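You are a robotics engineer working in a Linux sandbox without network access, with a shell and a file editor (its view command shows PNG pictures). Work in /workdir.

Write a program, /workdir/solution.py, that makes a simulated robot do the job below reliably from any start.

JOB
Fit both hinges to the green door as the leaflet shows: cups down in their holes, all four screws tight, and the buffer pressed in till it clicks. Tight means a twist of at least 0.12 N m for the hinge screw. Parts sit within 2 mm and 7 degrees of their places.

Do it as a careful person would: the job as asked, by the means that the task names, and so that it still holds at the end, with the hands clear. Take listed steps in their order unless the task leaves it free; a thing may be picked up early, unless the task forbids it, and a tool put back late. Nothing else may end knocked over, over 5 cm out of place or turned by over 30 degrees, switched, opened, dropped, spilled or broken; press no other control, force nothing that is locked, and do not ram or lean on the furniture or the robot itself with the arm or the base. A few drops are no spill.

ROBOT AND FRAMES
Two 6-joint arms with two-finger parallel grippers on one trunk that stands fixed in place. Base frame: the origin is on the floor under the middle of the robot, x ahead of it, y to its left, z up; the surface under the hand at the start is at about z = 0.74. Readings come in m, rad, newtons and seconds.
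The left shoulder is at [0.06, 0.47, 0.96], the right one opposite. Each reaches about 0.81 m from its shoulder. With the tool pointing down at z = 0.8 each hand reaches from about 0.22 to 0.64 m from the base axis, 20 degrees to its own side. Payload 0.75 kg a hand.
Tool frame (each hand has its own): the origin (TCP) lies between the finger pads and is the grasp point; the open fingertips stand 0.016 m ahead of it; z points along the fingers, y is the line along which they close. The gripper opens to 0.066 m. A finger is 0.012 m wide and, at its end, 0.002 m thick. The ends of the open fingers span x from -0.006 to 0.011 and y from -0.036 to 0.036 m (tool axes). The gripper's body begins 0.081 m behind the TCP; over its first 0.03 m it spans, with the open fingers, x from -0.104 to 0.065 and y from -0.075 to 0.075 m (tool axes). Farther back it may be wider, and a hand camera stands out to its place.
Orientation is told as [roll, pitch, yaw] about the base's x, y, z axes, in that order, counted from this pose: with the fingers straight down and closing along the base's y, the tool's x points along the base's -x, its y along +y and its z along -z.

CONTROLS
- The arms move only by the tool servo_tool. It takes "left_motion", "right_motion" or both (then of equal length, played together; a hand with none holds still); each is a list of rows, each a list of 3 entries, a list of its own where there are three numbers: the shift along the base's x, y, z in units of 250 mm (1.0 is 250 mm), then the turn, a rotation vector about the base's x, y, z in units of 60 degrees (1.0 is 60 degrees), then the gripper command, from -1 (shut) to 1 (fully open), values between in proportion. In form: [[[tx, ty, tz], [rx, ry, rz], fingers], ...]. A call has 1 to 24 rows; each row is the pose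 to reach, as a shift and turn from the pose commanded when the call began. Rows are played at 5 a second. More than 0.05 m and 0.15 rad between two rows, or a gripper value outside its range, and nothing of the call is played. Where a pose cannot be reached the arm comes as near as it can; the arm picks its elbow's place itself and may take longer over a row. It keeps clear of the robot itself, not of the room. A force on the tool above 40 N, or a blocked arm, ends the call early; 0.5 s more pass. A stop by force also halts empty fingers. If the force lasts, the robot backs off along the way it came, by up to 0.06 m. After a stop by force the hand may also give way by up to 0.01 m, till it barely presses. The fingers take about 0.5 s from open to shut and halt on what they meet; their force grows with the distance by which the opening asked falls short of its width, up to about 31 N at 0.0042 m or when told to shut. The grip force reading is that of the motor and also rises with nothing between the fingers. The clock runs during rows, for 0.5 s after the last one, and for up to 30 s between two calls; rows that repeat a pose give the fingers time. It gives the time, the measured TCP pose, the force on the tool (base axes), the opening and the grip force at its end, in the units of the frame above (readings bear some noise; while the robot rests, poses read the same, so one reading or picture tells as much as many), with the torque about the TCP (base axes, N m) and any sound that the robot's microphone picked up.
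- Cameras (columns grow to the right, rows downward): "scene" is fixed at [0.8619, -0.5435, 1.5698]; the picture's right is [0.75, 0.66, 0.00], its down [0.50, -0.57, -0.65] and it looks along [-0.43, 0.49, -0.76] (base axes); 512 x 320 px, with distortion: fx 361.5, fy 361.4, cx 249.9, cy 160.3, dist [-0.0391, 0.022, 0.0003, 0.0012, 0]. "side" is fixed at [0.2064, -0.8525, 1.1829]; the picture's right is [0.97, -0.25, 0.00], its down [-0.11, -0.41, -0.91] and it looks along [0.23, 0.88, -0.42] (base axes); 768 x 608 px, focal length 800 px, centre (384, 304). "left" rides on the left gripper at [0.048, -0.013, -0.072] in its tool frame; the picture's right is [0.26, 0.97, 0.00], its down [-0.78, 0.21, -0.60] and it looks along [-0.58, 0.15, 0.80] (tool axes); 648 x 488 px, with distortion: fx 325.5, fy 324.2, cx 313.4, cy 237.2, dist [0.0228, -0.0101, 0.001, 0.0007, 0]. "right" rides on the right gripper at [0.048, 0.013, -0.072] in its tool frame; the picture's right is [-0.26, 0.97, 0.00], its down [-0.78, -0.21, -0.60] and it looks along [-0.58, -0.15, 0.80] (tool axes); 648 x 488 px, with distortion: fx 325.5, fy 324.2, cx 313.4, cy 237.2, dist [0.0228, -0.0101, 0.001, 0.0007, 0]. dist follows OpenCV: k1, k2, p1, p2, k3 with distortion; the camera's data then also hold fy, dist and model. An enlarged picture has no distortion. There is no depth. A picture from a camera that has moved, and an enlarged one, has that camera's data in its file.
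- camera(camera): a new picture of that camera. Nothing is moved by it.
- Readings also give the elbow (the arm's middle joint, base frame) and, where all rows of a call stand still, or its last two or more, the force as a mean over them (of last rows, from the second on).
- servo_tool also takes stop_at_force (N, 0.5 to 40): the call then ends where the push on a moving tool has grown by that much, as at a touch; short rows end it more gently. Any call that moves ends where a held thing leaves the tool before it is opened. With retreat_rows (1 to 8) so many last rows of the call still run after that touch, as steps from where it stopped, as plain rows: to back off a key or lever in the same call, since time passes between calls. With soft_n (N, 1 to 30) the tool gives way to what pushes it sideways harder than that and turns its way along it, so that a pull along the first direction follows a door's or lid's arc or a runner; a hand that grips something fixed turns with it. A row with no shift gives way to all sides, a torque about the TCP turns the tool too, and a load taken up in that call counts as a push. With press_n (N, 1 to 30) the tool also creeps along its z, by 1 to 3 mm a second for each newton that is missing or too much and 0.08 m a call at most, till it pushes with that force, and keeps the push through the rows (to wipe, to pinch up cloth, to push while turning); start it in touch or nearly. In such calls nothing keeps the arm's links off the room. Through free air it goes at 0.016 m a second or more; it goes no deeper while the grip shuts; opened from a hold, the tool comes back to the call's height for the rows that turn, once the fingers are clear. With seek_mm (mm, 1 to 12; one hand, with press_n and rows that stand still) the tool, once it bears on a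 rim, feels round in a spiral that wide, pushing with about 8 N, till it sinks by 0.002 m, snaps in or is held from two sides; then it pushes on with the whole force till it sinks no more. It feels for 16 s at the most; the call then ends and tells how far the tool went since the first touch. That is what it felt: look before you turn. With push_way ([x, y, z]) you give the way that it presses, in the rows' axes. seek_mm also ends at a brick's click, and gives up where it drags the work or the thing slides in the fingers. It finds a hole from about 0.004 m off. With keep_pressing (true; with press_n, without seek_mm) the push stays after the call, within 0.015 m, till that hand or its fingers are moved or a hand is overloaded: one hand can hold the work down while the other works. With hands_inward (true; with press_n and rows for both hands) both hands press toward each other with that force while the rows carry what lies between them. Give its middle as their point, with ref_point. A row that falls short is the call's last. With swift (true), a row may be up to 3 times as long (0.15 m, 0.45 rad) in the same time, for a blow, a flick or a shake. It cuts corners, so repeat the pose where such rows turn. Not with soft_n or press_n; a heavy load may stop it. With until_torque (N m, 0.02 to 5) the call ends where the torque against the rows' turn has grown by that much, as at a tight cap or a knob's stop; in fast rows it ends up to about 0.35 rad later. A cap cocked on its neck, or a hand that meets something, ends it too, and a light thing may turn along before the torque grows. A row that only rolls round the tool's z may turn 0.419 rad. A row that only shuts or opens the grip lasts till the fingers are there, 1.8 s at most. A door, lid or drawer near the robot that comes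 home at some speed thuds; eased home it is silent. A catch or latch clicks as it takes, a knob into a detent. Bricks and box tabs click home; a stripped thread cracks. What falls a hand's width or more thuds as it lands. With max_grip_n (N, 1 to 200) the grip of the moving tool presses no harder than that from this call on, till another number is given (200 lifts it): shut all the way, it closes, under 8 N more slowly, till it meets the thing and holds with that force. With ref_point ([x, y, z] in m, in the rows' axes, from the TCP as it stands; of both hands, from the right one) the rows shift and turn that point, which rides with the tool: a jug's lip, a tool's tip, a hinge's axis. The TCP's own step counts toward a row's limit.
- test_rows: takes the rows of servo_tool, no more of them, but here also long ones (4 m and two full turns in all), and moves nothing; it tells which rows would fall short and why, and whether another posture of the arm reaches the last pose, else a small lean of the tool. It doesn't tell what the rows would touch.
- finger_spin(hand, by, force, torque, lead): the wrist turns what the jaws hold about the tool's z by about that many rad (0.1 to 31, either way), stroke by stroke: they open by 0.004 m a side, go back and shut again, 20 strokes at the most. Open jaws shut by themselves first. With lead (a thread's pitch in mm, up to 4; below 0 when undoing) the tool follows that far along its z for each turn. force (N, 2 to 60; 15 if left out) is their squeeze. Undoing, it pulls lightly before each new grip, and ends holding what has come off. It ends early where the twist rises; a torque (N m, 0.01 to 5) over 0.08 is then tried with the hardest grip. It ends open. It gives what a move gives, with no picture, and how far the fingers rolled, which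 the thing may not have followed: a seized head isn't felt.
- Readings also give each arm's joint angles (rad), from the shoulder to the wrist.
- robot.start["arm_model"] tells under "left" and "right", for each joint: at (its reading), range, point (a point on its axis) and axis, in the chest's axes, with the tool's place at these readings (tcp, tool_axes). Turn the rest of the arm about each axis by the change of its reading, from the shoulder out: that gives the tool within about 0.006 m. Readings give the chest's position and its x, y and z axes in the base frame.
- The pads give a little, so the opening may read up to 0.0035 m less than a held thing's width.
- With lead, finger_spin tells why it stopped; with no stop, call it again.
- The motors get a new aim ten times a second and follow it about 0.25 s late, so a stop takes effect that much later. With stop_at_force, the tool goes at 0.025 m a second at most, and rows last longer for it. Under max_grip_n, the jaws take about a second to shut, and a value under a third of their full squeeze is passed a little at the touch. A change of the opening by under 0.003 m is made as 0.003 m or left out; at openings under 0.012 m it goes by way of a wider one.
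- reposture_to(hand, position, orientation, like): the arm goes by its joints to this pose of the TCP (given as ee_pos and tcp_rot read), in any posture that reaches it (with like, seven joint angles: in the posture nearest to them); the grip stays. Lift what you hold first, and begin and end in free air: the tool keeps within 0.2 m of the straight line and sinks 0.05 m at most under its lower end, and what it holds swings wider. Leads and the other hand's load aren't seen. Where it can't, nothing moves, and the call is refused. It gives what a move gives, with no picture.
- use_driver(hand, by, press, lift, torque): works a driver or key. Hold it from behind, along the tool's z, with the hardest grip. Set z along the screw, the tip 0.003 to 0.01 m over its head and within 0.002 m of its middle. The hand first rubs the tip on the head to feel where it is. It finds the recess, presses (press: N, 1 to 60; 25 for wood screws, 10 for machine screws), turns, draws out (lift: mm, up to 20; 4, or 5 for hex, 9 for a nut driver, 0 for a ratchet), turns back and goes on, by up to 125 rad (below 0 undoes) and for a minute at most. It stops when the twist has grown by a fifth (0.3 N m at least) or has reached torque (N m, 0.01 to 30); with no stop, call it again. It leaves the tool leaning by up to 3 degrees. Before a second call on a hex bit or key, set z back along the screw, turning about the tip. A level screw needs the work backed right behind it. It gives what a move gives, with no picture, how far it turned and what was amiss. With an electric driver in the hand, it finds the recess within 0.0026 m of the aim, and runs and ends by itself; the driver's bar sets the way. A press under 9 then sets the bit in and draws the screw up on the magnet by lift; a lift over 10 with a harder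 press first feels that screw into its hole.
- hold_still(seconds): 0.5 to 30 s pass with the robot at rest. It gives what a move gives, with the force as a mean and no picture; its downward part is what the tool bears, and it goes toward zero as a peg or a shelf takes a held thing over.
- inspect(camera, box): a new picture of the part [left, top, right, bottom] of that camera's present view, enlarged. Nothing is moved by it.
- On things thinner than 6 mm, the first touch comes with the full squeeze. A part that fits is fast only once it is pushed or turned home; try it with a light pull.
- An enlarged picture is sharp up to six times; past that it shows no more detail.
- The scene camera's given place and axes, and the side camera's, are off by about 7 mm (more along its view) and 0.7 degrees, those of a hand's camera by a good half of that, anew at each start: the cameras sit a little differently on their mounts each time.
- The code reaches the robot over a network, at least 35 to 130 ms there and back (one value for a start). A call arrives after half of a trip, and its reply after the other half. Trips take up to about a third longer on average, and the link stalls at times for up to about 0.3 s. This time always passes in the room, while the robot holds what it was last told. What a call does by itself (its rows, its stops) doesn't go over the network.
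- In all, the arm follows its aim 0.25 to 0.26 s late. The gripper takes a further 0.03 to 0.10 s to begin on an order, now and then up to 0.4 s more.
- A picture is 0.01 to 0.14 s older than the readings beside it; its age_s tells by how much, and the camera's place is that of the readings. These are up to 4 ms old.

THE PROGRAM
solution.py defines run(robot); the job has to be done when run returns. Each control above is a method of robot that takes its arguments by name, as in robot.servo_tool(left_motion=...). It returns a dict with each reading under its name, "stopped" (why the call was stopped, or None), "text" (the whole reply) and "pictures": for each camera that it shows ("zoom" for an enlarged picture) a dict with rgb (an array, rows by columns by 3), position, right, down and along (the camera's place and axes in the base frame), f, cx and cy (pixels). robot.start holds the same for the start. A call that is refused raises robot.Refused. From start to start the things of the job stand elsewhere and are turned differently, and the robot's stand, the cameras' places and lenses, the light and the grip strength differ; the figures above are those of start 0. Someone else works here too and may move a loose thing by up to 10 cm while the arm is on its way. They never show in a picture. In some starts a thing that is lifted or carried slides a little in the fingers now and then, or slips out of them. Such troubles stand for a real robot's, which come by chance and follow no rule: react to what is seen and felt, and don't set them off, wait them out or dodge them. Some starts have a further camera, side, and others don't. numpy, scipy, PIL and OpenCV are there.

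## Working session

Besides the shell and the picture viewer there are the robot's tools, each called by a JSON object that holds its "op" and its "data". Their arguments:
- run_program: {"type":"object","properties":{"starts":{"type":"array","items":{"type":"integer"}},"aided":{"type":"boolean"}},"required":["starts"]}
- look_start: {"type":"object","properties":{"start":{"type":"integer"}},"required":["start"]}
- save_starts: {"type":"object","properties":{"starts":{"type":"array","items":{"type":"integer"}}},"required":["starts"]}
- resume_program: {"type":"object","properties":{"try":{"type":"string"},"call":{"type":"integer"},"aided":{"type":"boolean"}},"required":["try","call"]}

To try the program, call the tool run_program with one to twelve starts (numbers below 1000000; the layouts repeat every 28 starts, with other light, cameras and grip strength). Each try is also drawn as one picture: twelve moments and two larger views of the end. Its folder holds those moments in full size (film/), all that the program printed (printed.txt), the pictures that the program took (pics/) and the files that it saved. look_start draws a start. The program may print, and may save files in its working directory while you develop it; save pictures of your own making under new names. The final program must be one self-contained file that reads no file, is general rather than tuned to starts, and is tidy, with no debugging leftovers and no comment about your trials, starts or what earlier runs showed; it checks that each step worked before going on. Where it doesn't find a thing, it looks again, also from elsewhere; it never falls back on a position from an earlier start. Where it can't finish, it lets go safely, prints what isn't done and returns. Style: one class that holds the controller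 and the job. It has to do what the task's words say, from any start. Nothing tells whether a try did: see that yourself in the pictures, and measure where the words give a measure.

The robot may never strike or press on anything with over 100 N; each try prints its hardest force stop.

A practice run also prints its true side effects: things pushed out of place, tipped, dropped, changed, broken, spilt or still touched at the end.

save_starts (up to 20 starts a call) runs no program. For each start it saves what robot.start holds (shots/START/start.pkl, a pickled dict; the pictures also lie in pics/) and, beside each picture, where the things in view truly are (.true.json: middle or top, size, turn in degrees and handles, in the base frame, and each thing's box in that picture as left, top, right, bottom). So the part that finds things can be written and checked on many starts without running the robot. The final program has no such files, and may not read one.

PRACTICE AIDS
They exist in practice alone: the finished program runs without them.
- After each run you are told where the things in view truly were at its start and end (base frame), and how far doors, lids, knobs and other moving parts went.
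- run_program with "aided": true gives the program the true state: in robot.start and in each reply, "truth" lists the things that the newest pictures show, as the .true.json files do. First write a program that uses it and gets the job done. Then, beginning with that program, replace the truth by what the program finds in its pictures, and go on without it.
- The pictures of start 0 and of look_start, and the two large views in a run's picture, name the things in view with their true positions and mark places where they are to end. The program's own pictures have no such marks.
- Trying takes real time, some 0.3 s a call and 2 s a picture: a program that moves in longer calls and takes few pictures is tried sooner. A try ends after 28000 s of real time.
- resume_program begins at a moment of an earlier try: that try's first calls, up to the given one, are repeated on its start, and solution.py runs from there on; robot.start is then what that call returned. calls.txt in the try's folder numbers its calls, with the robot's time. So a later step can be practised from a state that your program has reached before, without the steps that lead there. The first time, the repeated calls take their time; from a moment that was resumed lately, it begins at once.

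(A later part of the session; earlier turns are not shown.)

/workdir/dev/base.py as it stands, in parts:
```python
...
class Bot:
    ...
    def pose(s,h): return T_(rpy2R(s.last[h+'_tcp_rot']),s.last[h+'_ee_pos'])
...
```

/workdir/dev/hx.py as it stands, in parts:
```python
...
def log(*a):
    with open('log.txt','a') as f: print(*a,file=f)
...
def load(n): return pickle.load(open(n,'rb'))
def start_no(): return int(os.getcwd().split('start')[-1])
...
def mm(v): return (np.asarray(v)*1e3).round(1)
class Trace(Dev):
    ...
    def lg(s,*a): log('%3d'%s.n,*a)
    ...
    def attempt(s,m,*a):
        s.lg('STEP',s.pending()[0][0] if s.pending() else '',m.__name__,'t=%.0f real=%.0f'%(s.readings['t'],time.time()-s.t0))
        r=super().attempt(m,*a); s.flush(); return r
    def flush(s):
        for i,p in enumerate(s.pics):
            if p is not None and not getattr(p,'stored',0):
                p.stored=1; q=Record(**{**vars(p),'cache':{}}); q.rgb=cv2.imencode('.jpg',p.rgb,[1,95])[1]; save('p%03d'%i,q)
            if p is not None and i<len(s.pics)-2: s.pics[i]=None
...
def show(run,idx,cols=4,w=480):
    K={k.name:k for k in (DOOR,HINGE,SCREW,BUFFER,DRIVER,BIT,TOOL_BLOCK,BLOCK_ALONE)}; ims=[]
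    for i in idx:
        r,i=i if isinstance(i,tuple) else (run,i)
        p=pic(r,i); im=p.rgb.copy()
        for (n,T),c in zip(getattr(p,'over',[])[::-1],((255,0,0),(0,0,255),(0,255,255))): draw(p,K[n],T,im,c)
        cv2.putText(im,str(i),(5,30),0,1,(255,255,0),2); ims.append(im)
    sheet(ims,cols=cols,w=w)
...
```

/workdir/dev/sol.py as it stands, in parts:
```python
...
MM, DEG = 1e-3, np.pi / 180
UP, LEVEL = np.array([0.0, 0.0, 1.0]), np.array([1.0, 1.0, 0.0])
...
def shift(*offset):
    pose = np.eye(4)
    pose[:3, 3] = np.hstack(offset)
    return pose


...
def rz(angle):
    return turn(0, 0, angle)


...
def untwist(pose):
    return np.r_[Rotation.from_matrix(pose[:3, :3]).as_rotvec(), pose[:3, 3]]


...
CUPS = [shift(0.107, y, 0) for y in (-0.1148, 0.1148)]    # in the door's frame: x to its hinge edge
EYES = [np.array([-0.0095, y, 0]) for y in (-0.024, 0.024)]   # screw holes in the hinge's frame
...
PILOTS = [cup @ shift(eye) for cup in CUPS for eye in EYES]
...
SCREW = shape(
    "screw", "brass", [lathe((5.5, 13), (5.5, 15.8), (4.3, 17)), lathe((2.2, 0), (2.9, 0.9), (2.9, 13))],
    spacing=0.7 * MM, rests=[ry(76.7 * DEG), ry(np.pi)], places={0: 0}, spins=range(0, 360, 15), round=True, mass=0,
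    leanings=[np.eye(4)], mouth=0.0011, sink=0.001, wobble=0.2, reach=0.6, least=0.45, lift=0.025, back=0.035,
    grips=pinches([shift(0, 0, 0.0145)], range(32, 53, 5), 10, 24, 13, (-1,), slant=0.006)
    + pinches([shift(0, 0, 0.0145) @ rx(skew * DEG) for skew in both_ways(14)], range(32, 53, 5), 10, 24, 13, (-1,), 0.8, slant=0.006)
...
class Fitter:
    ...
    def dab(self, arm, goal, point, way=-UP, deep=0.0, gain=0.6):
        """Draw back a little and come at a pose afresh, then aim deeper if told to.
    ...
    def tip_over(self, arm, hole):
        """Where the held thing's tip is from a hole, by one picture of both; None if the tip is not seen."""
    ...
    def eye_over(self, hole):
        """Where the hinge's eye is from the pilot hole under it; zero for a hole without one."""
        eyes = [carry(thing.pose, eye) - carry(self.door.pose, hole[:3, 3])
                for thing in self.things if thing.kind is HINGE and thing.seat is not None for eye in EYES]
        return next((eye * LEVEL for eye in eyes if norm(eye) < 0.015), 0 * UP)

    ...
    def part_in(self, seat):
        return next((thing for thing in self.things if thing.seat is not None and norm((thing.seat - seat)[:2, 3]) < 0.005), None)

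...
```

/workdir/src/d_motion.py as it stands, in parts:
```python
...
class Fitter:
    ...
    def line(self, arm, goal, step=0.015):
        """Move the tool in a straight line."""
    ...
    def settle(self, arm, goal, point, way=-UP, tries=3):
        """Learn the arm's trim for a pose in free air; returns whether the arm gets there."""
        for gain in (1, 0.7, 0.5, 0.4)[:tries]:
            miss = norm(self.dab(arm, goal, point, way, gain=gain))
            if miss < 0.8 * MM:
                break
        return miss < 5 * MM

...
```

```bash
cd /workdir && sed -n 1,200p dev/hx.py; cat dev/exp_whole.py
```

```text
import pickle,time,json,glob,traceback,os
from sol import *
import sol
np.set_printoptions(linewidth=200,suppress=True,precision=2)
def sheet(ims,name='a',cols=4,w=384):
    ims=[cv2.resize(np.ascontiguousarray(i if i.ndim==3 else np.dstack([i]*3)),(w,int(round(w*ims[0].shape[0]/ims[0].shape[1]))),interpolation=cv2.INTER_AREA) for i in ims]
    while len(ims)%cols: ims.append(ims[0]*0)
    cv2.imwrite('/workdir/tmp/'+name+'.png',np.vstack([np.hstack(ims[i:i+cols]) for i in range(0,len(ims),cols)])[...,::-1])
def log(*a):
    with open('log.txt','a') as f: print(*a,file=f)
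def save(n,o): pickle.dump(o,open(n+'.pkl','wb'))
def load(n): return pickle.load(open(n,'rb'))
def start_no(): return int(os.getcwd().split('start')[-1])
def truths(s):
    th={}
    for f in glob.glob(f'/workdir/shots/{s%28}/pics/*.true.json'):
        for t in json.load(open(f))['things']: th[(t['name'],tuple(t['centre']))]=t
    return list(th.values())
def offline(V):
    F=Fitter.__new__(Fitter); F.things=[]; F.table=F.door=F.unseen=None; F.rng=np.random.default_rng(0)
    F.arms=[Record(name=n,side=s,bias=np.zeros(6),mount=np.eye(4),views=v,held=None,opening=OPEN,trim=np.zeros(6)) for (n,s),v in zip(SIDES.items(),V)]; return F
def draw(p,kind,T,im=None,col=(255,0,0)):
    im=p.rgb.copy() if im is None else im
    for u in edges(p,kind,T)[1]:
        if abs(u).max()<3000: cv2.circle(im,tuple(u.round().astype(int).tolist()),1,col,-1)
    return im
def true_pose(t):
    c=np.array(t['centre']); n=t['name']
    if n=='concealed hinge': K,A=HINGE,rz((t['yaw']+90)*DEG)@ry(t['tilt']*DEG)
    elif n=='hinge screw': K,A=SCREW,rz(t['yaw']*DEG)@ry(t['tilt']*DEG)
    elif n=='door buffer': K,A=BUFFER,rz(t['yaw']*DEG)@ry(t['tilt']*DEG)
    elif n=='electric cross screwdriver': return DRIVER,shift(c-[0,0,.153])@rz((t['yaw']+90)*DEG)
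    elif n=='hinge block': return HINGE_BLOCK,shift(c[:2],TABLE)@rz((t['yaw']+90)*DEG)
    elif n=='screw block': return SCREW_BLOCK,shift(c[:2],TABLE)@rz((t['yaw']+90)*DEG)
    elif n=='wall unit door': return DOOR,shift(c[:2],TABLE+BOARD)@rz((t['yaw']+90)*DEG)
    else: return None,None
    return K,shift(c-carry(A,K.middle))@A
class Dev(Fitter):
    """harness: remembers truths and pictures"""
    def __init__(s,robot):
        s.th={}; s.dabs=[]; s.pics=[]; s.n=0; super().__init__(robot); s.t0=time.time()
    def call(s,c,**a):
        r=super().call(c,**a); s.n+=1; s.why=(r.get('stopped'),r.get('left_width'),r.get('right_width'))
        if c=='inspect' and 'truth' in r: s.now=r['truth']
        return r
    def picture(s,arm,point=None,size=None):
        p=super().picture(arm,point,size); s.pics.append(p); p.truth=getattr(s,'now',[]); p.point=point; p.arm=arm.name; p.n=s.n; return p
    def err(s,thing,truth=None):
        c=[(norm(carry(T,K.middle)-carry(thing.pose,K.middle)),T,t) for t in (truth or s.pics[-1].truth) for K,T in [true_pose(t)] if K is thing.kind]
        if not c: return 'no truth'
        d,T,t=min(c,key=lambda c:c[0]); K=thing.kind
        ang=np.arccos(np.clip(T[:3,2]@thing.pose[:3,2],-1,1))/DEG
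        return '%s d=%s axis %.1f yaw %.1f (tilt %s)'%(K.name,((carry(thing.pose,K.middle)-carry(T,K.middle))*1e3).round(1),ang,((heading(thing.pose)-heading(T))/DEG+180)%360-180,t['tilt'])
    def dump(s,name='state'):
        for a in s.arms: a.views=[]
        save(name,Record(arms=s.arms,things=s.things,door=s.door,driver=s.driver,block=s.block,n=s.n,dabs=s.dabs,drawn=s.drawn,table=s.table))
def relink(S):
    K={k.name:k for k in (DOOR,HINGE,SCREW,BUFFER,DRIVER,TOOL_BLOCK,HINGE_BLOCK,SCREW_BLOCK,LEAFLET)}
    for t in S.things+[S.door]: t.kind=K[t.kind.name]; t.tried=[]; t.lost=getattr(t,'lost',False); t.fast=getattr(t,'fast',False)
    return S
import functools
def traced(cls,*names):
    for n in names:
        def mk(f,n):
            def g(s,*a,**k):
                r=f(s,*a,**k); getattr(s,'on_'+n)(r,*a,**k); return r
            return g
        setattr(cls,n,mk(getattr(cls,n),n))
def mm(v): return (np.asarray(v)*1e3).round(1)
class Trace(Dev):
    verbose=True
    def lg(s,*a): log('%3d'%s.n,*a)
    def tag(s,*items):
        s.pics[-1].over=getattr(s.pics[-1],'over',[])+[(k.name,T) for k,T in items if T is not None]
    def on_examine(s,r,arm,thing,point,*a):
        s.tag((thing.kind,thing.pose))
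        if not r or s.unseen is None and len(s.things)>11: s.lg('examine',thing.kind.name,mm(point).round(),r,'%.2f'%thing.score)
    def on_refine(s,r,p,thing): s.tag((thing.kind,thing.pose)); s.lg('refine',thing.kind.name,r,'%.2f'%thing.score,'pic',len(s.pics)-1)
    def on_check_hold(s,r,arm,*a):
        s.tag((arm.held.kind,s.pics[-1].tool@arm.grip.hold)); x=untwist(shift(-arm.grip.point)@arm.grip.hold@arm.grip.tool@shift(arm.grip.point))
        s.lg('hold',r,'%.2f'%arm.held.score,'w %.1f'%(s.width(arm)*1e3),(x[:3]/DEG).round(1),mm(x[3:]),'' if arm.grip.fine else 'ROUGH','pic',len(s.pics)-1)
    def on_fit_door(s,r,*a): s.tag((DOOR,s.door.pose)); s.lg('door',r,'%.2f'%s.door.score,mm(s.door.pose[:2,3]),'%.2f'%(heading(s.door.pose)/DEG)+s.__dict__.pop('turn',''),'pic',len(s.pics)-1)
    def on_choose_grip(s,r,thing,fg): arm,g,T,q=r; s.lg('grip',thing.kind.name,arm.name,'fine' if g.fine else 'rough','z',g.tool[:3,2].round(2),'x',g.tool[:3,0].round(1),'q',q.round(1))
    def on_dab(s,r,arm,goal,point,way=None,deep=0,**k):
        s.dabs.append((arm.name,goal,np.array(point),way,deep,k.get('gain',.6),r,arm.trim.copy(),s.joints(arm),arm.held and arm.held.kind.name,s.n))
        if s.verbose: s.lg('   dab',mm(r),'deep',deep,s.readings.get('sounds') or '')
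    def on_fingers(s,r,arm,opening,*a):
        if opening==0 and not arm.held: s.lg('   shut w %.1f'%(s.width(arm)*1e3))
    def on_servo(s,r,arm,*a):
        if not r: s.lg('SHORT',[l for l in s.readings['text'].split('\n') if 'reach' in l],s.joints(arm).round(2))
    def on_take_aim(s,r,arm,*a): s.lg('take_aim',arm.jolted)
    def on_find_driver(s,r,*a):
        s.tag((DRIVER,s.driver.pose),(BLOCK_ALONE,s.block.pose)); s.lg('driver %.2f block %.2f'%(s.driver.score,s.block.score),s.err(s.driver),'block turn %.1f'%((heading(s.block.pose)-heading(s.driver.pose))/DEG),'pic',len(s.pics)-1)
    def on_spot_driver(s,r,*a): s.lg('spot',s.err(s.driver,truths(start_no())))
    def on_survey(s,r): s.lg('survey',[s.err(t,truths(start_no())) for t in s.things+[s.door] if t.kind.flat or t.kind is HINGE])
    def on_set_down(s,r,arm,*a): s.lg('set down')
    def tr(s,name,near):
        c=[t for t in s.pics[-1].truth if t['name']==name]
        return min(((t['centre'],t['tilt']) for t in c),key=lambda t:norm(np.array(t[0])-near),default=None)
    def on_tip_over(s,r,arm,hole): s.lg('tip',None if r is None else mm(r),s.tr('hinge screw' if arm.held.kind is SCREW else 'door buffer',s.tool(arm)[:3,3]))
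    def on_stands(s,r,arm,t,*a): s.tag((t.kind,t.pose)); s.lg('stands',r,'%.2f'%t.score,(t.error[:2]/DEG).round(1),mm(t.error[3:]),s.tr('hinge screw' if t.kind is SCREW else 'door buffer',t.pose[:3,3]),'pic',len(s.pics)-1)
    def on_aim_bit(s,r,arm,t):
        T=s.pics[-1].tool@arm.grip.hold; s.tag((BIT,T),(SCREW,t.pose)); s.lg('aim',r,'bit %.2f screw %.2f'%(s.driver.score,t.score),mm(T[:3,3]-carry(t.pose,RECESS)),'pic',len(s.pics)-1)
    def on_bear_down(s,r,arm,goal,point,force,*a):
        if s.verbose: s.lg('   bear',force,'sank %.1f'%(r*1e3),mm(offset(goal,s.tool(arm),point)[:3]),'F',s.readings[arm.name+'_wrist_force'],s.readings[arm.name+'_ft_torque'][2],*[l for l in s.readings['text'].split('\n') if 'heard' in l.lower()])
    def on_push(s,r,arm,goal,point,force,*a,**k):
        if force<0: s.lg('   pull',force,mm(offset(goal,s.tool(arm),point)),'F',s.readings[arm.name+'_wrist_force'],s.readings[arm.name+'_ft_torque'])
        if getattr(s,'pl',None): s.lg('   plough',mm(offset(s.pl[0],s.tool(arm),point)[:3]),'lead',mm((goal-s.pl[0])[:3,3]),'F',s.readings[arm.name+'_wrist_force'])
    def plough(s,arm,goal,point,way):
        s.lg('plough',arm.name,mm(carry(goal,point)),mm(way),goal[:3,2].round(2)); s.pl=(goal,)
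        try: super().plough(arm,goal,point,way)
        finally: s.pl=None
    def on_press_on(s,r,arm,d): s.lg('   press_on %.1f'%(d*1e3))
    def on_feel_level(s,r,arm,*a): s.lg('   level',mm(arm.bias))
    def on_shove(s,r,arm,way): s.lg('   shove',mm(way))
    def on_fit_flange(s,r,p,h,*a): s.tag((HINGE,h.pose)); s.turn=' hinge %.1f %s'%(heading(h.seat)/DEG,[t['yaw']+90 for t in p.truth if t['name']=='wall unit door' or t['name']=='concealed hinge' and norm(t['centre']-h.pose[:3,3])<.06])
    def on_seated(s,r,h,cup): s.tag((HINGE,h.pose)); e=getattr(h,'error',np.zeros(6)); s.lg('seated',r[0],'%.2f'%h.score,(e[:3]/DEG).round(1),mm(e[3:]),[ (t['centre'],t['yaw'],t['tilt']) for t in s.pics[-1].truth if t['name'] in ('concealed hinge','wall unit door')])
    def report(s,e): s.lg('FAIL',e,'|',s.why if 'left the' in str(e) else '')
    def follow(s,arm,path):
        st=Record(path=np.array(path),q0=s.joints(arm),side=arm.side,balls=s.balls(arm),boxes=s.obstacles(),n=s.n)
        try: return super().follow(arm,path)
        except RuntimeError as e:
            st.q1=s.joints(arm); st.text=s.readings['text']; save('stop%d'%s.n,st); raise
    def attempt(s,m,*a):
        s.lg('STEP',s.pending()[0][0] if s.pending() else '',m.__name__,'t=%.0f real=%.0f'%(s.readings['t'],time.time()-s.t0))
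        r=super().attempt(m,*a); s.flush(); return r
    def flush(s):
        for i,p in enumerate(s.pics):
            if p is not None and not getattr(p,'stored',0):
                p.stored=1; q=Record(**{**vars(p),'cache':{}}); q.rgb=cv2.imencode('.jpg',p.rgb,[1,95])[1]; save('p%03d'%i,q)
            if p is not None and i<len(s.pics)-2: s.pics[i]=None
    def restore(s,path):
        S=relink(load(path)); lens=[a.lens for a in s.arms]
        s.arms,s.things,s.door,s.driver,s.block,s.n=S.arms,S.things,S.door,S.driver,S.block,S.n; s.drawn=getattr(S,'drawn',s.drawn)
    def __init__(s,robot):
        if 'left' not in robot.start.get('pictures',{}): robot.start.setdefault('pictures',{}).update(left=None,right=None)
        super().__init__(robot)
    def check(s,name):
        pics,s.pics=s.pics,[]; s.dump(name); s.pics=pics; s.lg('CHECKPOINT',name)
traced(Trace,'press_on','feel_level','push','shove','fit_flange','find_driver','spot_driver','survey','fingers','servo','take_aim','examine','refine','check_hold','fit_door','choose_grip','dab','set_down','seated','tip_over','stands','aim_bit','bear_down')
def pic(run,i):
    p=load(glob.glob(f'/workdir/runs/{run}*')[0]+'/p%03d.pkl'%i); p.rgb=cv2.imdecode(p.rgb,1); return p
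def show(run,idx,cols=4,w=480):
    K={k.name:k for k in (DOOR,HINGE,SCREW,BUFFER,DRIVER,BIT,TOOL_BLOCK,BLOCK_ALONE)}; ims=[]
    for i in idx:
        r,i=i if isinstance(i,tuple) else (run,i)
        p=pic(r,i); im=p.rgb.copy()
        for (n,T),c in zip(getattr(p,'over',[])[::-1],((255,0,0),(0,0,255),(0,255,255))): draw(p,K[n],T,im,c)
        cv2.putText(im,str(i),(5,30),0,1,(255,255,0),2); ims.append(im)
    sheet(ims,cols=cols,w=w)
def revive(run,name='state'):
    S=relink(load(glob.glob(f'/workdir/runs/{run}*')[0]+f'/{name}.pkl'))
    F=offline([[],[]]); F.arms,F.things,F.door,F.driver,F.block,F.unseen=S.arms,S.things,S.door,S.driver,S.block,None
    F.joints=lambda arm:PARKED; return F
from hx import *
def run(robot):
    sol.TRIES=4; sol.STEPS=50; F=Trace(robot)
    try: F.run()
    except Exception: log(traceback.format_exc()[-1200:])
    log('END',[s[0] for s in F.pending()],F.n,'calls','real %.0f'%(time.time()-F.t0),F.readings['t']); F.flush(); F.dump()
```

```bash
cd /workdir && python tmp/q8.py runs/046* runs/050* runs/051* 2>&1 | cut -c1-170 | awk '{print}' | head -90
```

```text
046 12 208 l 0.53 on s0.2 p1 from [ 0.2 -0.5 2.5] to [-0. -0.1 0. ] (0.767, 2) D [ 0. -1.] [(0, 0, 0), (0, 0, 0)]
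046 12 259 l 0.53 dab s0.4 p1 from [ 1.4 -0.4 7.4] to [-0.4 -0. -0.4] (0.766, 0) D [1. 0.] [(1, 1, -1), (1, 1, 0)]
046 12 285 r 0.6 dab s-0.3 p-11 from [ 0.7 -0.4 6.5] to [1.1 0.2 0.1] (0.766, 0) D [0. 0.] [(1, 0, 1), (0, 1, 0)]
046 12 311 r 0.79 dab s0.9 p-2 from [0.6 0.3 8. ] to [3. 0.7 1.9] (0.769, 8) D [-1.  1.] [(-1, 0, 0), (0, -1, 0)]
046 12 313 r 0.79 dab s1.6 p-25 from [3. 0.7 1.9] to [6.8 2. 2.3] (0.768, 26) D [ 0. -1.] [(-1, -1, 1), (0, 0, 0)]
046 12 348 r 0.67 dab s0.2 p0 from [ 0.5 -1. 6.5] to [ 0.8 0. -0.8] (0.766, 0) D [-1.  0.] [(-1, -1, -1), (-1, -1, 0)]
046 31 250 l 0.6 dab s0.0 p1 from [0.5 0.5 6.1] to [ 1.4 0.3 -0. ] (0.767, 6) D [0. 0.] [(0, 0, 0), (0, 0, 0)]
046 31 304 l 0.53 dab s0.2 p-1 from [ 1.6 -0.8 6.8] to [ 0.6 -1.1 -1.3] (0.766, 0) D [0. 0.] [(0, 0, 0), (-1, 0, 0)]
046 31 354 r 0.53 dab s0.2 p1 from [1.4 0.1 8.1] to [-0. -1.4 1. ] (0.766, 14) D [0. 0.] [(0, 0, 0), (0, 0, 0)]
046 31 356 r 0.53 on s-0.3 p0 from [-0. -1.4 1. ] to [ 1. -0.6 0.3] (0.766, 18) D [0. 0.] [(0, 0, 0), (0, 0, 0)]
046 31 503 r 0.84 dab s-0.0 p-1 from [ 0.1 -1.3 7.1] to [ 2.2 0.8 -0.5] (0.767, 1) D [0. 0.] [(0, 0, -1), (0, 0, 0)]
046 4 218 l 0.53 dab s0.8 p0 from [-0.3 1.8 3.6] to [0.5 0.4 1.6] (0.768, 5) D [0. 0.] [(0, -1, 0), (1, -1, 0)]
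046 4 220 l 0.53 on s-0.0 p-3 from [0.5 0.4 1.6] to [ 1.8 -1. -1.8] (0.766, 0) D [0. 0.] [(0, 0, 0), (0, 0, 1)]
046 4 277 l 0.79 dab s0.0 p1 from [ 0.3 -1.7 2.6] to [-1.5 1.1 -0.1] (0.766, 0) D [0. 0.] [(0, 0, 0), (0, 0, 0)]
046 4 327 r 0.79 dab s3.2 p-4 from [ 0.8 -0.1 7.8] to [-2. 2.6 1.2] (0.768, 6) D [0. 1.] [(-1, 0, -3), (-1, 0, 0)]
046 4 329 r 0.79 dab s0.2 p1 from [-2. 2.6 1.2] to [-1.1 0.7 -1. ] (0.767, 4) D [-6.  1.] [(-8, 0, 17), (-3, -1, 0)]
046 4 347 r 0.79 shove s0.0 p0 from [ 5.5 -0.2 0.7] to [ 1.4 2.2 -1.4] (0.766, 0) D [-1. -2.] [(-2, -2, -10), (0, -2, -1)]
046 4 373 r 0.67 dab s0.4 p-0 from [1.6 0.5 5.8] to [-0.8 -0.2 -0.3] (0.766, 0) D [-1.  1.] [(0, 0, 0), (0, 0, 0)]
050 28 261 l 0.6 dab s-0.3 p-12 from [ 2. -0.8 8.4] to [ 3.5 -1.7 -1. ] (0.766, 0) D [0. 1.] [(0, 0, 0), (0, 1, 0)]
050 28 268 l 0.6 dab s-0.1 p0 from [ 0.5 -0.7 -1.2] to [ 0.6 -0.6 -1.2] (0.766, 0) D [0. 0.] [(0, 0, 0), (0, 0, 0)]
050 28 295 l 0.53 dab s0.3 p-0 from [ 3.9 -2.1 2.6] to [-1.4 -0. -0. ] (0.766, 0) D [0. 0.] [(0, 0, 1), (1, -1, 1)]
050 28 328 r 0.79 on s0.0 p-0 from [0.8 0.7 1.3] to [-0.6 1.1 -0.6] (0.767, 2) D [0. 0.] [(0, -1, -4), (0, 0, 0)]
050 33 197 l 0.53 dab s-0.0 p-0 from [-0.1 1.3 7.4] to [0.7 0.3 0.2] (0.767, 2) D [0. 0.] [(1, 0, -1), (1, 0, 0)]
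050 33 262 l 0.79 dab s-0.0 p0 from [-1.8 1.1 6.4] to [-0.4 0.2 -0.4] (0.766, 0) D [1. 0.] [(0, 0, 0), (0, 0, 0)]
050 33 358 r 0.6 dab s-0.0 p-0 from [2.2 2.4 6.3] to [ 0.7 2.1 -1.3] (0.766, 5) D [0. 0.] [(-1, -1, -1), (0, 0, 0)]
050 33 383 r 0.53 dab s-0.0 p0 from [2.2 1.2 7.9] to [1.3 0.6 0.9] (0.767, 5) D [0. 0.] [(1, 0, 0), (0, 0, 0)]
050 33 385 r 0.53 on s0.0 p0 from [1.3 0.6 0.9] to [0.8 0.4 1.1] (0.767, 5) D [0. 0.] [(0, 0, 0), (0, 0, 0)]
050 33 389 r 0.53 dab s1.5 p-2 from [3.6 2.4 3. ] to [ 2. -0.2 2.8] (0.769, 3) D [0. 0.] [(-1, 0, 3), (0, 0, 0)]
050 33 391 r 0.53 on s3.4 p-1 from [ 2. -0.2 2.8] to [-1.3 -0.1 1.5] (0.768, 2) D [0. 2.] [(1, 3, 1), (0, 2, 0)]
050 33 393 r 0.53 dab s0.0 p-1 from [-1.3 -0.1 1.5] to [-0.6 -0.2 -0.5] (0.766, 0) D [0. 0.] [(0, 0, 0), (0, -1, 0)]
050 34 229 l 0.6 dab s2.0 p0 from [ 0.1 -1.5 7.3] to [-2.5 -1.5 1.5] (0.769, 2) D [2. 0.] [(0, -1, 0), (3, -2, -5)]
050 35 204 l 0.53 dab s0.4 p-2 from [0.9 0.9 7.4] to [ 0.4 -0.1 -0.8] (0.766, 0) D [0. 0.] [(0, 0, 0), (-1, 0, -1)]
050 35 253 l 0.53 dab s0.1 p-1 from [-1.6 -0.2 6.8] to [ 0.1 -0.2 -0.2] (0.766, 0) D [0. 0.] [(0, 0, 0), (0, 0, 0)]
050 35 281 r 0.53 dab s0.2 p-0 from [0.2 0.5 7.3] to [-0.1 -0.7 -0.3] (0.766, 0) D [0. 0.] [(0, 0, -1), (1, 0, 1)]
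050 35 309 r 0.67 dab s-0.1 p-0 from [0.1 0.5 6.6] to [ 1.8 0.4 -1.3] (0.766, 0) D [0. 0.] [(0, 0, 0), (0, 0, 0)]
051 38 378 l 0.53 dab s0.0 p-3 from [2.1 1.6 3. ] to [ 0.8 -5.1 1.9] (0.769, 8) D [0. 2.] [(1, 3, -4), (-1, 3, 0)]
051 38 390 l 0.53 dab s0.2 p-2 from [1.9 1.8 1.9] to [ 0.6 -0.7 -0.8] (0.766, 0) D [-1.  1.] [(0, 1, 0), (-1, 1, -1)]
051 38 443 l 0.53 dab s0.4 p-2 from [ 1.9 -2.6 2.8] to [-2.8 1.6 2. ] (0.769, 10) D [1. 0.] [(0, -1, 0), (1, -2, 0)]
051 38 445 l 0.53 dab s-0.2 p-1 from [-2.8 1.6 2. ] to [0.3 0.8 0.9] (0.767, 6) D [0. 0.] [(0, 0, 0), (0, 1, -1)]
051 38 447 l 0.53 on s0.0 p-2 from [0.3 0.8 0.9] to [ 0.5 0. -0. ] (0.766, 6) D [0. 0.] [(0, 0, 0), (0, 0, 0)]
051 39 234 l 0.67 dab s0.0 p-0 from [-0.6 0.1 5.6] to [ 2.3 -2.6 1.5] (0.769, 5) D [0. 1.] [(0, 2, 0), (-1, 2, 2)]
051 39 236 l 0.67 dab s0.6 p-1 from [ 2.3 -2.6 1.5] to [ 2.7 0.2 -1.3] (0.766, 0) D [0. 0.] [(0, 0, 0), (0, 0, -1)]
051 39 315 l 0.53 dab s0.1 p-1 from [0.8 0. 6.8] to [ 1.7 -1.1 -1.6] (0.766, 0) D [0. 1.] [(0, 0, 0), (0, 0, 0)]
051 39 382 r 0.53 dab s0.2 p-2 from [ 0.6 -0.8 5.8] to [ 0.5 0.2 -0.4] (0.766, 0) D [0. 0.] [(0, 0, 0), (0, 0, 0)]
051 39 409 r 0.79 dab s1.5 p0 from [ 1.5 -1.4 6.4] to [-1.3 7.3 0.1] (0.768, 6) D [ 1. -4.] [(0, -5, 1), (2, -5, -4)]
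051 39 411 r 0.79 dab s0.2 p-1 from [-1.3 7.3 0.1] to [ 2.7 -3.8 -0.2] (0.767, 3) D [0. 0.] [(0, 0, 5), (0, 0, 0)]
051 39 413 r 0.79 dab s0.1 p-1 from [ 2.7 -3.8 -0.2] to [-0.5 -1.4 0.4] (0.767, 2) D [0. 0.] [(-1, 1, 1), (0, 0, 0)]
051 39 444 r 0.79 dab s-0.6 p23 from [-1.9 -0.6 1.3] to [-4.6 -1.7 -0.3] (0.767, 2) D [0. 0.] [(0, 0, 1), (0, 0, 0)]
051 39 476 r 0.67 dab s0.0 p0 from [-1.5 0. 7.5] to [-2.6 -0.6 0.4] (0.767, 0) D [0. 0.] [(0, 0, 0), (0, 0, 0)]
051 39 480 r 0.67 dab s0.0 p1 from [-0.7 -0. 1.7] to [-2.6 -1.9 0. ] (0.767, 1) D [0. 0.] [(0, 0, 0), (0, 0, 0)]
051 39 484 r 0.67 dab s0.0 p0 from [-1.7 0.3 1.7] to [-2. -1.8 0.3] (0.767, 2) D [0. 0.] [(0, 0, 0), (0, 0, 0)]
051 39 488 r 0.67 dab s-0.0 p0 from [-0.5 -0.7 1.6] to [-2. -1.6 -0.4] (0.767, 2) D [0. 0.] [(0, 0, 0), (0, 0, 0)]
051 39 490 r 0.67 shove s-0.0 p1 from [-2. -1.6 -0.4] to [ 0. 0.2 -1.1] (0.766, 0) D [-1.  0.] [(-2, -2, -6), (0, 0, 0)]
051 41 282 l 0.73 dab s0.7 p-1 from [ 1.1 -0. 7.4] to [-1.1 -4.8 1.9] (0.769, 11) D [1. 2.] [(2, 2, -1), (1, 3, 4)]
051 41 384 l 0.53 on s0.8 p0 from [-1.1 1.4 1.1] to [ 1.5 -1.8 1.8] (0.769, 4) D [-1.  1.] [(0, 0, 0), (-2, 2, -2)]
051 42 209 l 0.53 dab s0.0 p0 from [-0. 0.9 6.2] to [ 0.9 0.4 -1.1] (0.766, 0) D [0. 0.] [(0, 1, 0), (-1, 1, 0)]
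051 42 263 l 0.53 dab s0.2 p-3 from [1.7 1.1 2.5] to [-0.4 -0. 0. ] (0.766, 0) D [0. 0.] [(0, 0, 0), (0, 1, 1)]
051 42 311 r 0.6 dab s-0.6 p-11 from [-0.2 -2.3 5.2] to [ 2.1 0.8 -0.5] (0.766, 0) D [0. 0.] [(0, -1, 0), (1, -1, 0)]
051 42 336 r 0.67 dab s0.4 p1 from [ 0.1 -2.6 6.2] to [ 1. 0.5 -1. ] (0.766, 0) D [0. 0.] [(0, 0, 1), (0, 0, 1)]
```

```bash
cd /workdir && awk '$1>=462 && $1<=492' runs/051_start38/log.txt | cut -c1-170
```

```text
462    shut w 9.6
464 hold True 0.62 w 9.6 [-0.9 -1.8  0.2] [0.4 0.2 2.5]  pic 133
468 hold True 0.71 w 9.6 [-0.5 -2.4 -0.2] [0.4 0.4 2.6]  pic 134
469 door True 0.58 [463.1 103.5] -0.46 hinge -8.8 [-9.0, 0.0] pic 135
471    dab [0.2 2.4 1.2] deep 0 
472    dab [2.4 1.2 4.6] deep 0 
473    dab [-1.9 -4.1 -2.9] deep 0 
474 hold True 0.67 w 9.6 [-0.1 -3.5 -0.5] [0.4 0.4 2.7]  pic 136
474 door True 0.65 [463.  102.8] -1.14 hinge -10.0 [-9.0, 0.0] pic 136
474 tip [ 0.4 -2.   2.7] ([0.553, -0.04, 0.771], 4)
475    dab [ 0.8 -0.1  0.9] deep 0.001 
476 hold True 0.68 w 9.6 [ 0.2 -4.4 -0.7] [0.4 0.4 2.8]  pic 137
476 door True 0.59 [463.  103.8] -1.62 hinge -7.4 [-9.0, 0.0] pic 137
476 tip [-0.9  1.7 -0.2] ([0.55, -0.036, 0.768], 4)
480 door True 0.66 [464.8 104.9] -1.42 hinge -7.2 [-9.0, 0.0] pic 138
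480 stands False 0.07 [ 0.  -1.1] [-0.2 -0.  -0.2] ([0.551, -0.035, 0.766], 0) pic 138
480 STEP see whether a screw is in its hole look_again t=950 real=967
484 door True 0.69 [463.4 103.7] -0.47 hinge -9.0 [-9.0, 0.0] pic 139
484 stands False 0.05 [ 1.3 -0.4] [-0.  -0.2 -0.1] ([0.551, -0.035, 0.766], 0) pic 139
486 door True 0.73 [463.9 103. ] -0.29 hinge -9.4 [-9.0, 0.0] pic 140
486 stands False 0.12 [2.2 2.8] [ 0.3 -0.2  0.2] ([0.551, -0.035, 0.766], 0) pic 140
486 STEP set screw 1 stand t=966 real=982
489 examine screw [560. -35. 761.] True 0.86
489 FAIL no grip brings the screw to its place | 
490 STEP set screw 1 stand t=982 real=994
492 examine screw [559. -35. 761.] True 0.84
492 FAIL no grip brings the screw to its place | 
```

```bash
cd /workdir && python -c "
import sys; sys.path.insert(0,'dev')
from hx import *
show('051_start38',[137,138,139,140,141,142],3,520)"; awk '$1>=380 && $1<=462' runs/051_start38/log.txt | grep -v ' dab' | cut -c1-150 | tail -52
```

```text
384 hold True 0.74 w 9.6 [ -2.2 -11.8   1.7] [-1.4  0.   0.5]  pic 113
384 door True 0.68 [460.7 103.9] -0.77 hinge 1.7 [1.0, 0.0] pic 113
384 tip [-0.8  1.   8.5] ([0.552, 0.195, 0.774], 3)
386 hold True 0.78 w 9.6 [ -2.6 -11.7   1.9] [-1.4  0.   0.6]  pic 114
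386 door True 0.69 [461.  103.3] -0.77 hinge 2.1 [2.0, 0.0] pic 114
386 tip [2.  0.6 1.9] ([0.555, 0.194, 0.768], 0)
388 hold True 0.72 w 9.6 [ -3.1 -11.9   2.4] [-1.4 -0.   0.6]  pic 115
388 door True 0.66 [460.9 103.4] -0.77 hinge 2.2 [2.0, 0.0] pic 115
388 tip [1.9 1.8 1.9] ([0.555, 0.195, 0.769], 0)
390 hold True 0.71 w 9.6 [ -3.1 -13.5   2.5] [-1.6  0.   0.5]  pic 116
390 door True 0.76 [459.3 104.1] -0.77 hinge 2.1 [1.0, 0.0] pic 116
390 tip [ 0.6 -0.7 -0.8] ([0.552, 0.193, 0.766], 0)
394 door True 0.69 [461.5 103.7] -0.22 hinge 1.1 [1.0, 0.0] pic 117
394 stands True 0.86 [ 1.5 -0.9] [-0.1 -0.3 -0.3] ([0.552, 0.193, 0.766], 0) pic 117
394 STEP set screw 4 stand t=774 real=784
394 FAIL no grip brings the screw to its place | 
395 STEP set screw 4 stand t=778 real=789
395 grip screw right rough z [ 0.97  0.   -0.23] x [-0.2  0.  -1. ] q [0.6 0.3 2.2 0.  0.7 2.4]
401 refine screw True 0.67 pic 118
406    shut w 9.3
408 hold True 0.54 w 9.3 [-0.5 -0.3  1.5] [-0.4  0.5  0.4] ROUGH pic 119
411 hold True 0.57 w 9.3 [-0.6 -1.   1.9] [-0.4  0.6  0.5] ROUGH pic 120
418 refine screw True 0.51 pic 121
418 set down
418 grip screw left fine z [ 0.53  0.   -0.85] x [-0.8  0.  -0.5] q [0.7 0.9 1.2 0.9 1.  1.4]
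423 refine screw True 0.65 pic 122
428    shut w 9.6
430 hold True 0.75 w 9.6 [-1.4 -3.   1.1] [-0.5 -0.2  1.3]  pic 123
433 hold True 0.72 w 9.6 [-1.5 -3.9  1.3] [-0.4 -0.2  1.3]  pic 124
434 door True 0.72 [461.5  99.4] 0.29 hinge 0.6 [1.0, 0.0] pic 125
439 hold True 0.71 w 9.6 [-1.6 -3.9  1.7] [-0.5 -0.4  1.4]  pic 126
439 door True 0.68 [462.3  99. ] 0.56 hinge 0.4 [1.0, 0.0] pic 126
439 tip [-0.9  0.6  5.2] ([0.551, 0.241, 0.771], 4)
441 hold True 0.64 w 9.6 [-1.9 -4.   2. ] [-0.5 -0.4  1.4]  pic 127
441 door True 0.76 [462.8  98.8] 0.72 hinge -0.1 [1.0, 0.0] pic 127
441 tip [ 1.9 -2.6  2.8] ([0.554, 0.238, 0.769], 3)
443 hold True 0.58 w 9.6 [ 0.9 -5.7  0.4] [-0.1 -0.3 -0.2]  pic 128
443 door True 0.88 [464.4  97.1] 0.90 hinge -0.1 [1.0, 0.0] pic 128
443 tip [-2.8  1.6  2. ] ([0.55, 0.242, 0.769], 10)
445 hold True 0.70 w 9.6 [ 3.8 -6.4 -1.3] [ 0.2  0.  -0.3]  pic 129
445 door True 0.83 [464.  98.] 0.90 hinge -1.2 [0.0, 0.0] pic 129
445 tip [0.3 0.8 0.9] ([0.553, 0.242, 0.767], 6)
446    press_on 1.5
447 hold True 0.68 w 9.6 [ 4.6 -8.3 -1.9] [ 0.2  0.1 -0.4]  pic 130
447 door True 0.84 [464.3  97.8] 0.93 hinge -1.1 [0.0, 0.0] pic 130
447 tip [ 0.5  0.  -0. ] ([0.553, 0.242, 0.766], 6)
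451 door True 0.74 [462.7  99.1] 0.13 hinge 0.3 [1.0, 0.0] pic 131
451 stands True 0.80 [-1.5 -0.1] [ 0.1  0.2 -0.1] ([0.553, 0.241, 0.766], 0) pic 131
451 STEP set screw 1 stand t=889 real=906
451 grip screw right fine z [ 0.6  0.  -0.8] x [-0.8  0.  -0.6] q [0.1 0.7 1.7 0.5 1.4 0.5]
457 refine screw True 0.69 pic 132
462    shut w 9.6
```

View /workdir/tmp/a.png

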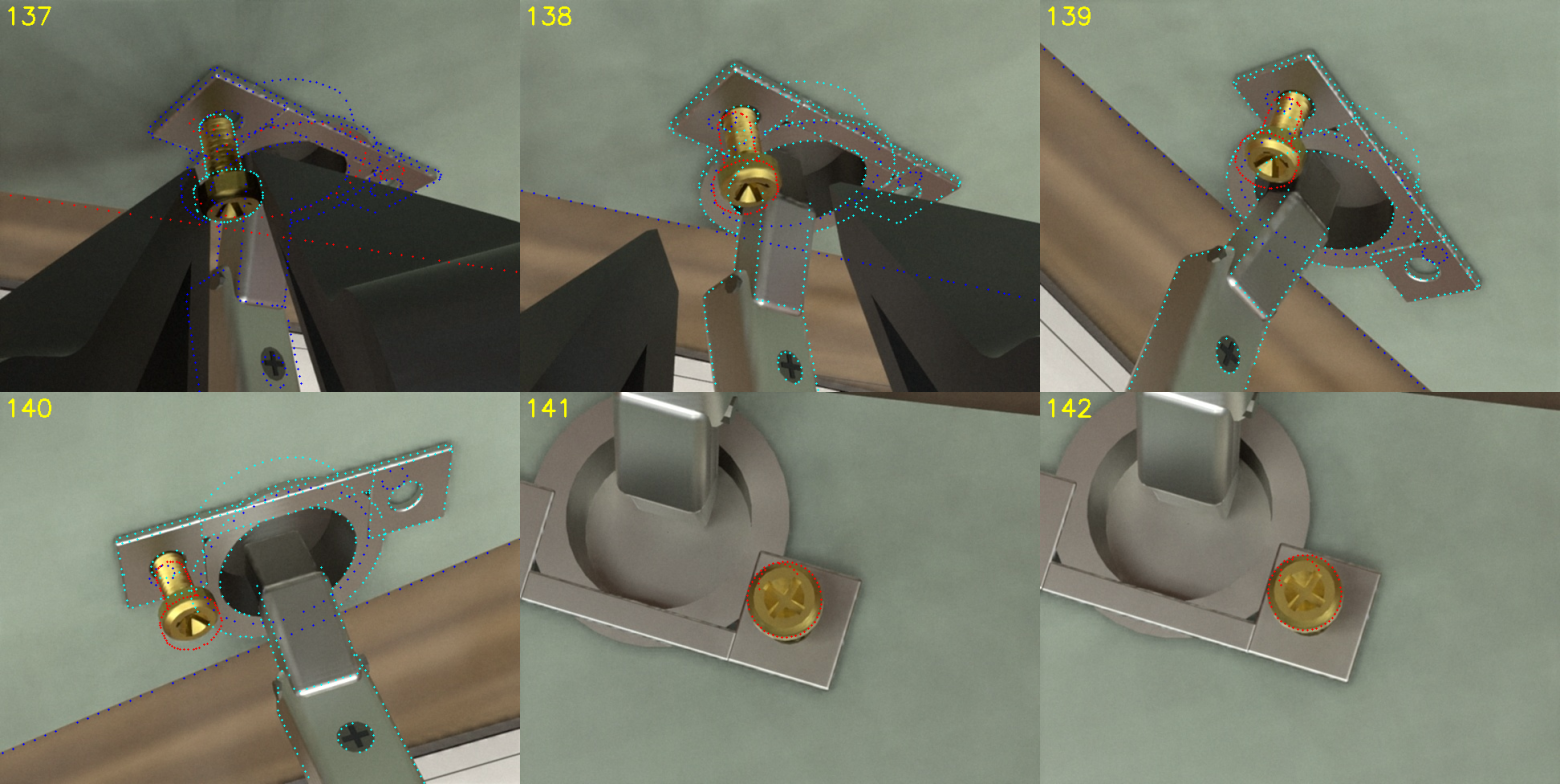

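```bash
cd /workdir && cat > tmp/q9.py <<'E'
import sys,re,glob,pickle,numpy as np
sys.path.insert(0,'dev'); import sol
# per contact action: truth tilt before, outcome
def tr(d,i):
    P=pickle.load(open(d+'/p%03d.pkl'%i,'rb')); T=P.truth
    door=[t for t in T if t['name']=='wall unit door']; H=sorted([t for t in T if t['name']=='concealed hinge' and abs(t['centre'][2]-.789)<.003],key=lambda t:t['centre'][1])
    S=min([t for t in T if t['name']=='hinge screw'],key=lambda t:np.linalg.norm(t['centre']-P.tool[:3,3]),default=None)
    return door,H,S,P.tool
rows=[]
for d in sys.argv[1:]:
    L=[re.sub(r'\s+',' ',l).strip() for l in open(d+'/log.txt')]; on=False; last=None; acts=[]
    for l in L:
        if 'grip ' in l and 'FAIL' not in l: on='grip screw' in l and 'fine' in l; last=None; acts=[]
        if not on: continue
        if ' hold ' in l: m=re.findall(r'\[(.*?)\]',l); h=np.array([float(m[0].split()[1]),*map(float,m[1].split()[::2])]); pi=int(l.split()[-1])
        if ' dab ' in l and 'deep 0.00' in l: acts.append('dab')
        if ' bear ' in l or 'press_on' in l: acts.append('on')
        if 'shove' in l: acts.append('shove')
        if 'left the' in l and last: print('LOST',d[5:8],d[14:],l.split()[0],last[3],last[4])
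        if ' tip ' in l:
            door,H,S,tool=tr(d,pi)
            if last is not None and acts and door and last[1] and S and last[4]:
                dd=np.array(door[0]['centre'][:2])-last[1][0]['centre'][:2]
                dh=max([abs(a['yaw']-b['yaw']) for a in H for b in last[2] if abs(a['centre'][1]-b['centre'][1])<.03],default=0)
                s=-(h-last[0])[1:]@[.88,.47]
                jolt=abs(dd).max()>.0015 or s>1.2
                cap=S['tilt']==0 and S['centre'][2]<.7665
                rows.append(('jolt' if jolt and not cap else 'cap' if cap else 'eye' if S['centre'][2]<.7675 else 'flange',last[4]['tilt'],acts[-1]))
            last=h,door,H,l.split('tip')[1].split('(')[0].strip(),S; acts=[]
for k in ('cap','jolt','eye','flange'): print(k,sorted(r[1] for r in rows if r[0]==k))
print(last and last[4])
E
python tmp/q9.py runs/04[4-9]* runs/050* runs/051* 2>&1 | cut -c1-330
```

```text
LOST 050 28 353 [ 0.3 -0.7 5. ] {'name': 'hinge screw', 'centre': [0.64, -0.07, 0.771], 'size': [0.011, 0.011, 0.017], 'yaw': -134.0, 'tilt': 1, 'foot_top_z': [0.763, 0.78]}
LOST 050 33 294 [ 2.1 -0.3 5.1] {'name': 'hinge screw', 'centre': [0.605, -0.14, 0.771], 'size': [0.011, 0.011, 0.017], 'yaw': -164.0, 'tilt': 19, 'foot_top_z': [0.76, 0.781]}
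LOST 050 34 232 [0.1 0.9 2. ] {'name': 'hinge screw', 'centre': [0.605, 0.04, 0.769], 'size': [0.011, 0.011, 0.017], 'yaw': 131.0, 'tilt': 1, 'foot_top_z': [0.76, 0.778]}
LOST 051 41 285 [1.7 1.4 1.4] {'name': 'hinge screw', 'centre': [0.603, 0.094, 0.768], 'size': [0.011, 0.011, 0.017], 'yaw': 31.0, 'tilt': 9, 'foot_top_z': [0.759, 0.778]}
cap [0, 0, 0, 0, 0, 0, 0, 0, 1, 1, 1, 1, 1, 1, 1, 1, 1, 1, 1, 1, 1, 1, 1, 1, 1, 1, 2, 2, 2, 2, 2, 2, 2, 2, 2, 2, 2, 2, 3, 4, 4, 4, 5, 5, 5, 5, 5, 6, 6, 6, 9, 9, 14]
jolt [0, 0, 1, 1, 2, 2, 2, 3, 3, 4, 4, 4, 5, 5, 6, 7, 8, 11]
eye [0, 0, 0, 0, 0, 0, 1, 1, 2, 2, 3, 3, 3, 3, 3, 4, 4, 4, 5, 5, 5, 6, 6, 7, 10, 14, 14, 18]
flange [0, 0, 0, 0, 0, 1, 1, 1, 1, 1, 1, 1, 1, 1, 1, 1, 1, 1, 1, 1, 1, 1, 1, 1, 2, 2, 2, 2, 2, 2, 2, 2, 2, 2, 2, 2, 2, 3, 3, 3, 3, 3, 3, 3, 3, 3, 3, 3, 3, 3, 3, 3, 3, 3, 4, 4, 4, 4, 4, 4, 4, 4, 4, 4, 4, 4, 4, 4, 4, 4, 4, 4, 5, 5, 5, 5, 6, 8, 8, 9, 10, 10, 10, 10, 10, 11, 11, 11, 11, 11, 11, 11, 12, 13, 14, 14, 14, 19, 20, 29]
None
```

```bash
cd /workdir
cat > dev/exp.py <<'E'
from hx import *
class Exp(Trace):
    def state(s,arm,hole,what):
        tip=s.tip_over(arm,hole); T=s.pics[-1].truth
        S=min([t for t in T if t['name']=='hinge screw'],key=lambda t:norm(t['centre']-s.tool(arm)[:3,3]))
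        D=[t['centre'][:2]+[t['yaw']] for t in T if t['name']=='wall unit door']
        x=untwist(shift(-arm.grip.point)@arm.grip.hold@arm.grip.tool@shift(arm.grip.point))
        s.lg('X',what,None if tip is None else mm(tip),S['centre'],S['tilt'],D,'hold',(x[:3]/DEG).round(),mm(x[3:]))
        return S
    def feel_for_mouth(s,arm,hole,seat):
        def goal(aside): return shift(aside)@s.door.pose@seat@inv(arm.grip.hold),arm.grip.hold[:3,3]
        s.line(arm,goal(0.012*UP)[0]); s.settle(arm,*goal(0.007*UP)); s.state(arm,hole,'hover')
        for i in range(s.count):
            s.dab(arm,*goal(s.eye_over(hole)),deep=0.002); S=s.state(arm,hole,'dab')
            if not arm.grip.fine: return False
            if s.bare and S['centre'][2]<.7665 and S['tilt']==0:
                s.dab(arm,*goal(0.004*UP),gain=0); S=s.state(arm,hole,'lift')
                if S['centre'][2]<.7675: return True
        return False
def run(robot):
    F=Exp(robot); F.bare=start_no() in (4,12,31); F.count=12 if F.bare else 30
    try:
        F.attempt(F.survey)
        if F.bare:
            for i in (2,3,0,1):
                for _ in range(2):
                    if not F.part_in(PILOTS[i]):
                        if F.door.lost: F.attempt(F.find_door)
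                        F.attempt(F.stand,SCREW,PILOTS[i])
        else:
            cup=CUPS[1]@rz(-20*DEG)
            for _ in range(3):
                if not F.part_in(cup): F.attempt(F.fit_hinge,cup)
            for e in (0,0): F.attempt(F.stand,SCREW,cup@shift(EYES[e]))
    except Exception: log(traceback.format_exc()[-1200:])
    log('END'); F.flush()
E
cat solution.py
```

```text
import sys; sys.path.insert(0,'/workdir/dev')
exec(open('/workdir/dev/exp.py').read())
```

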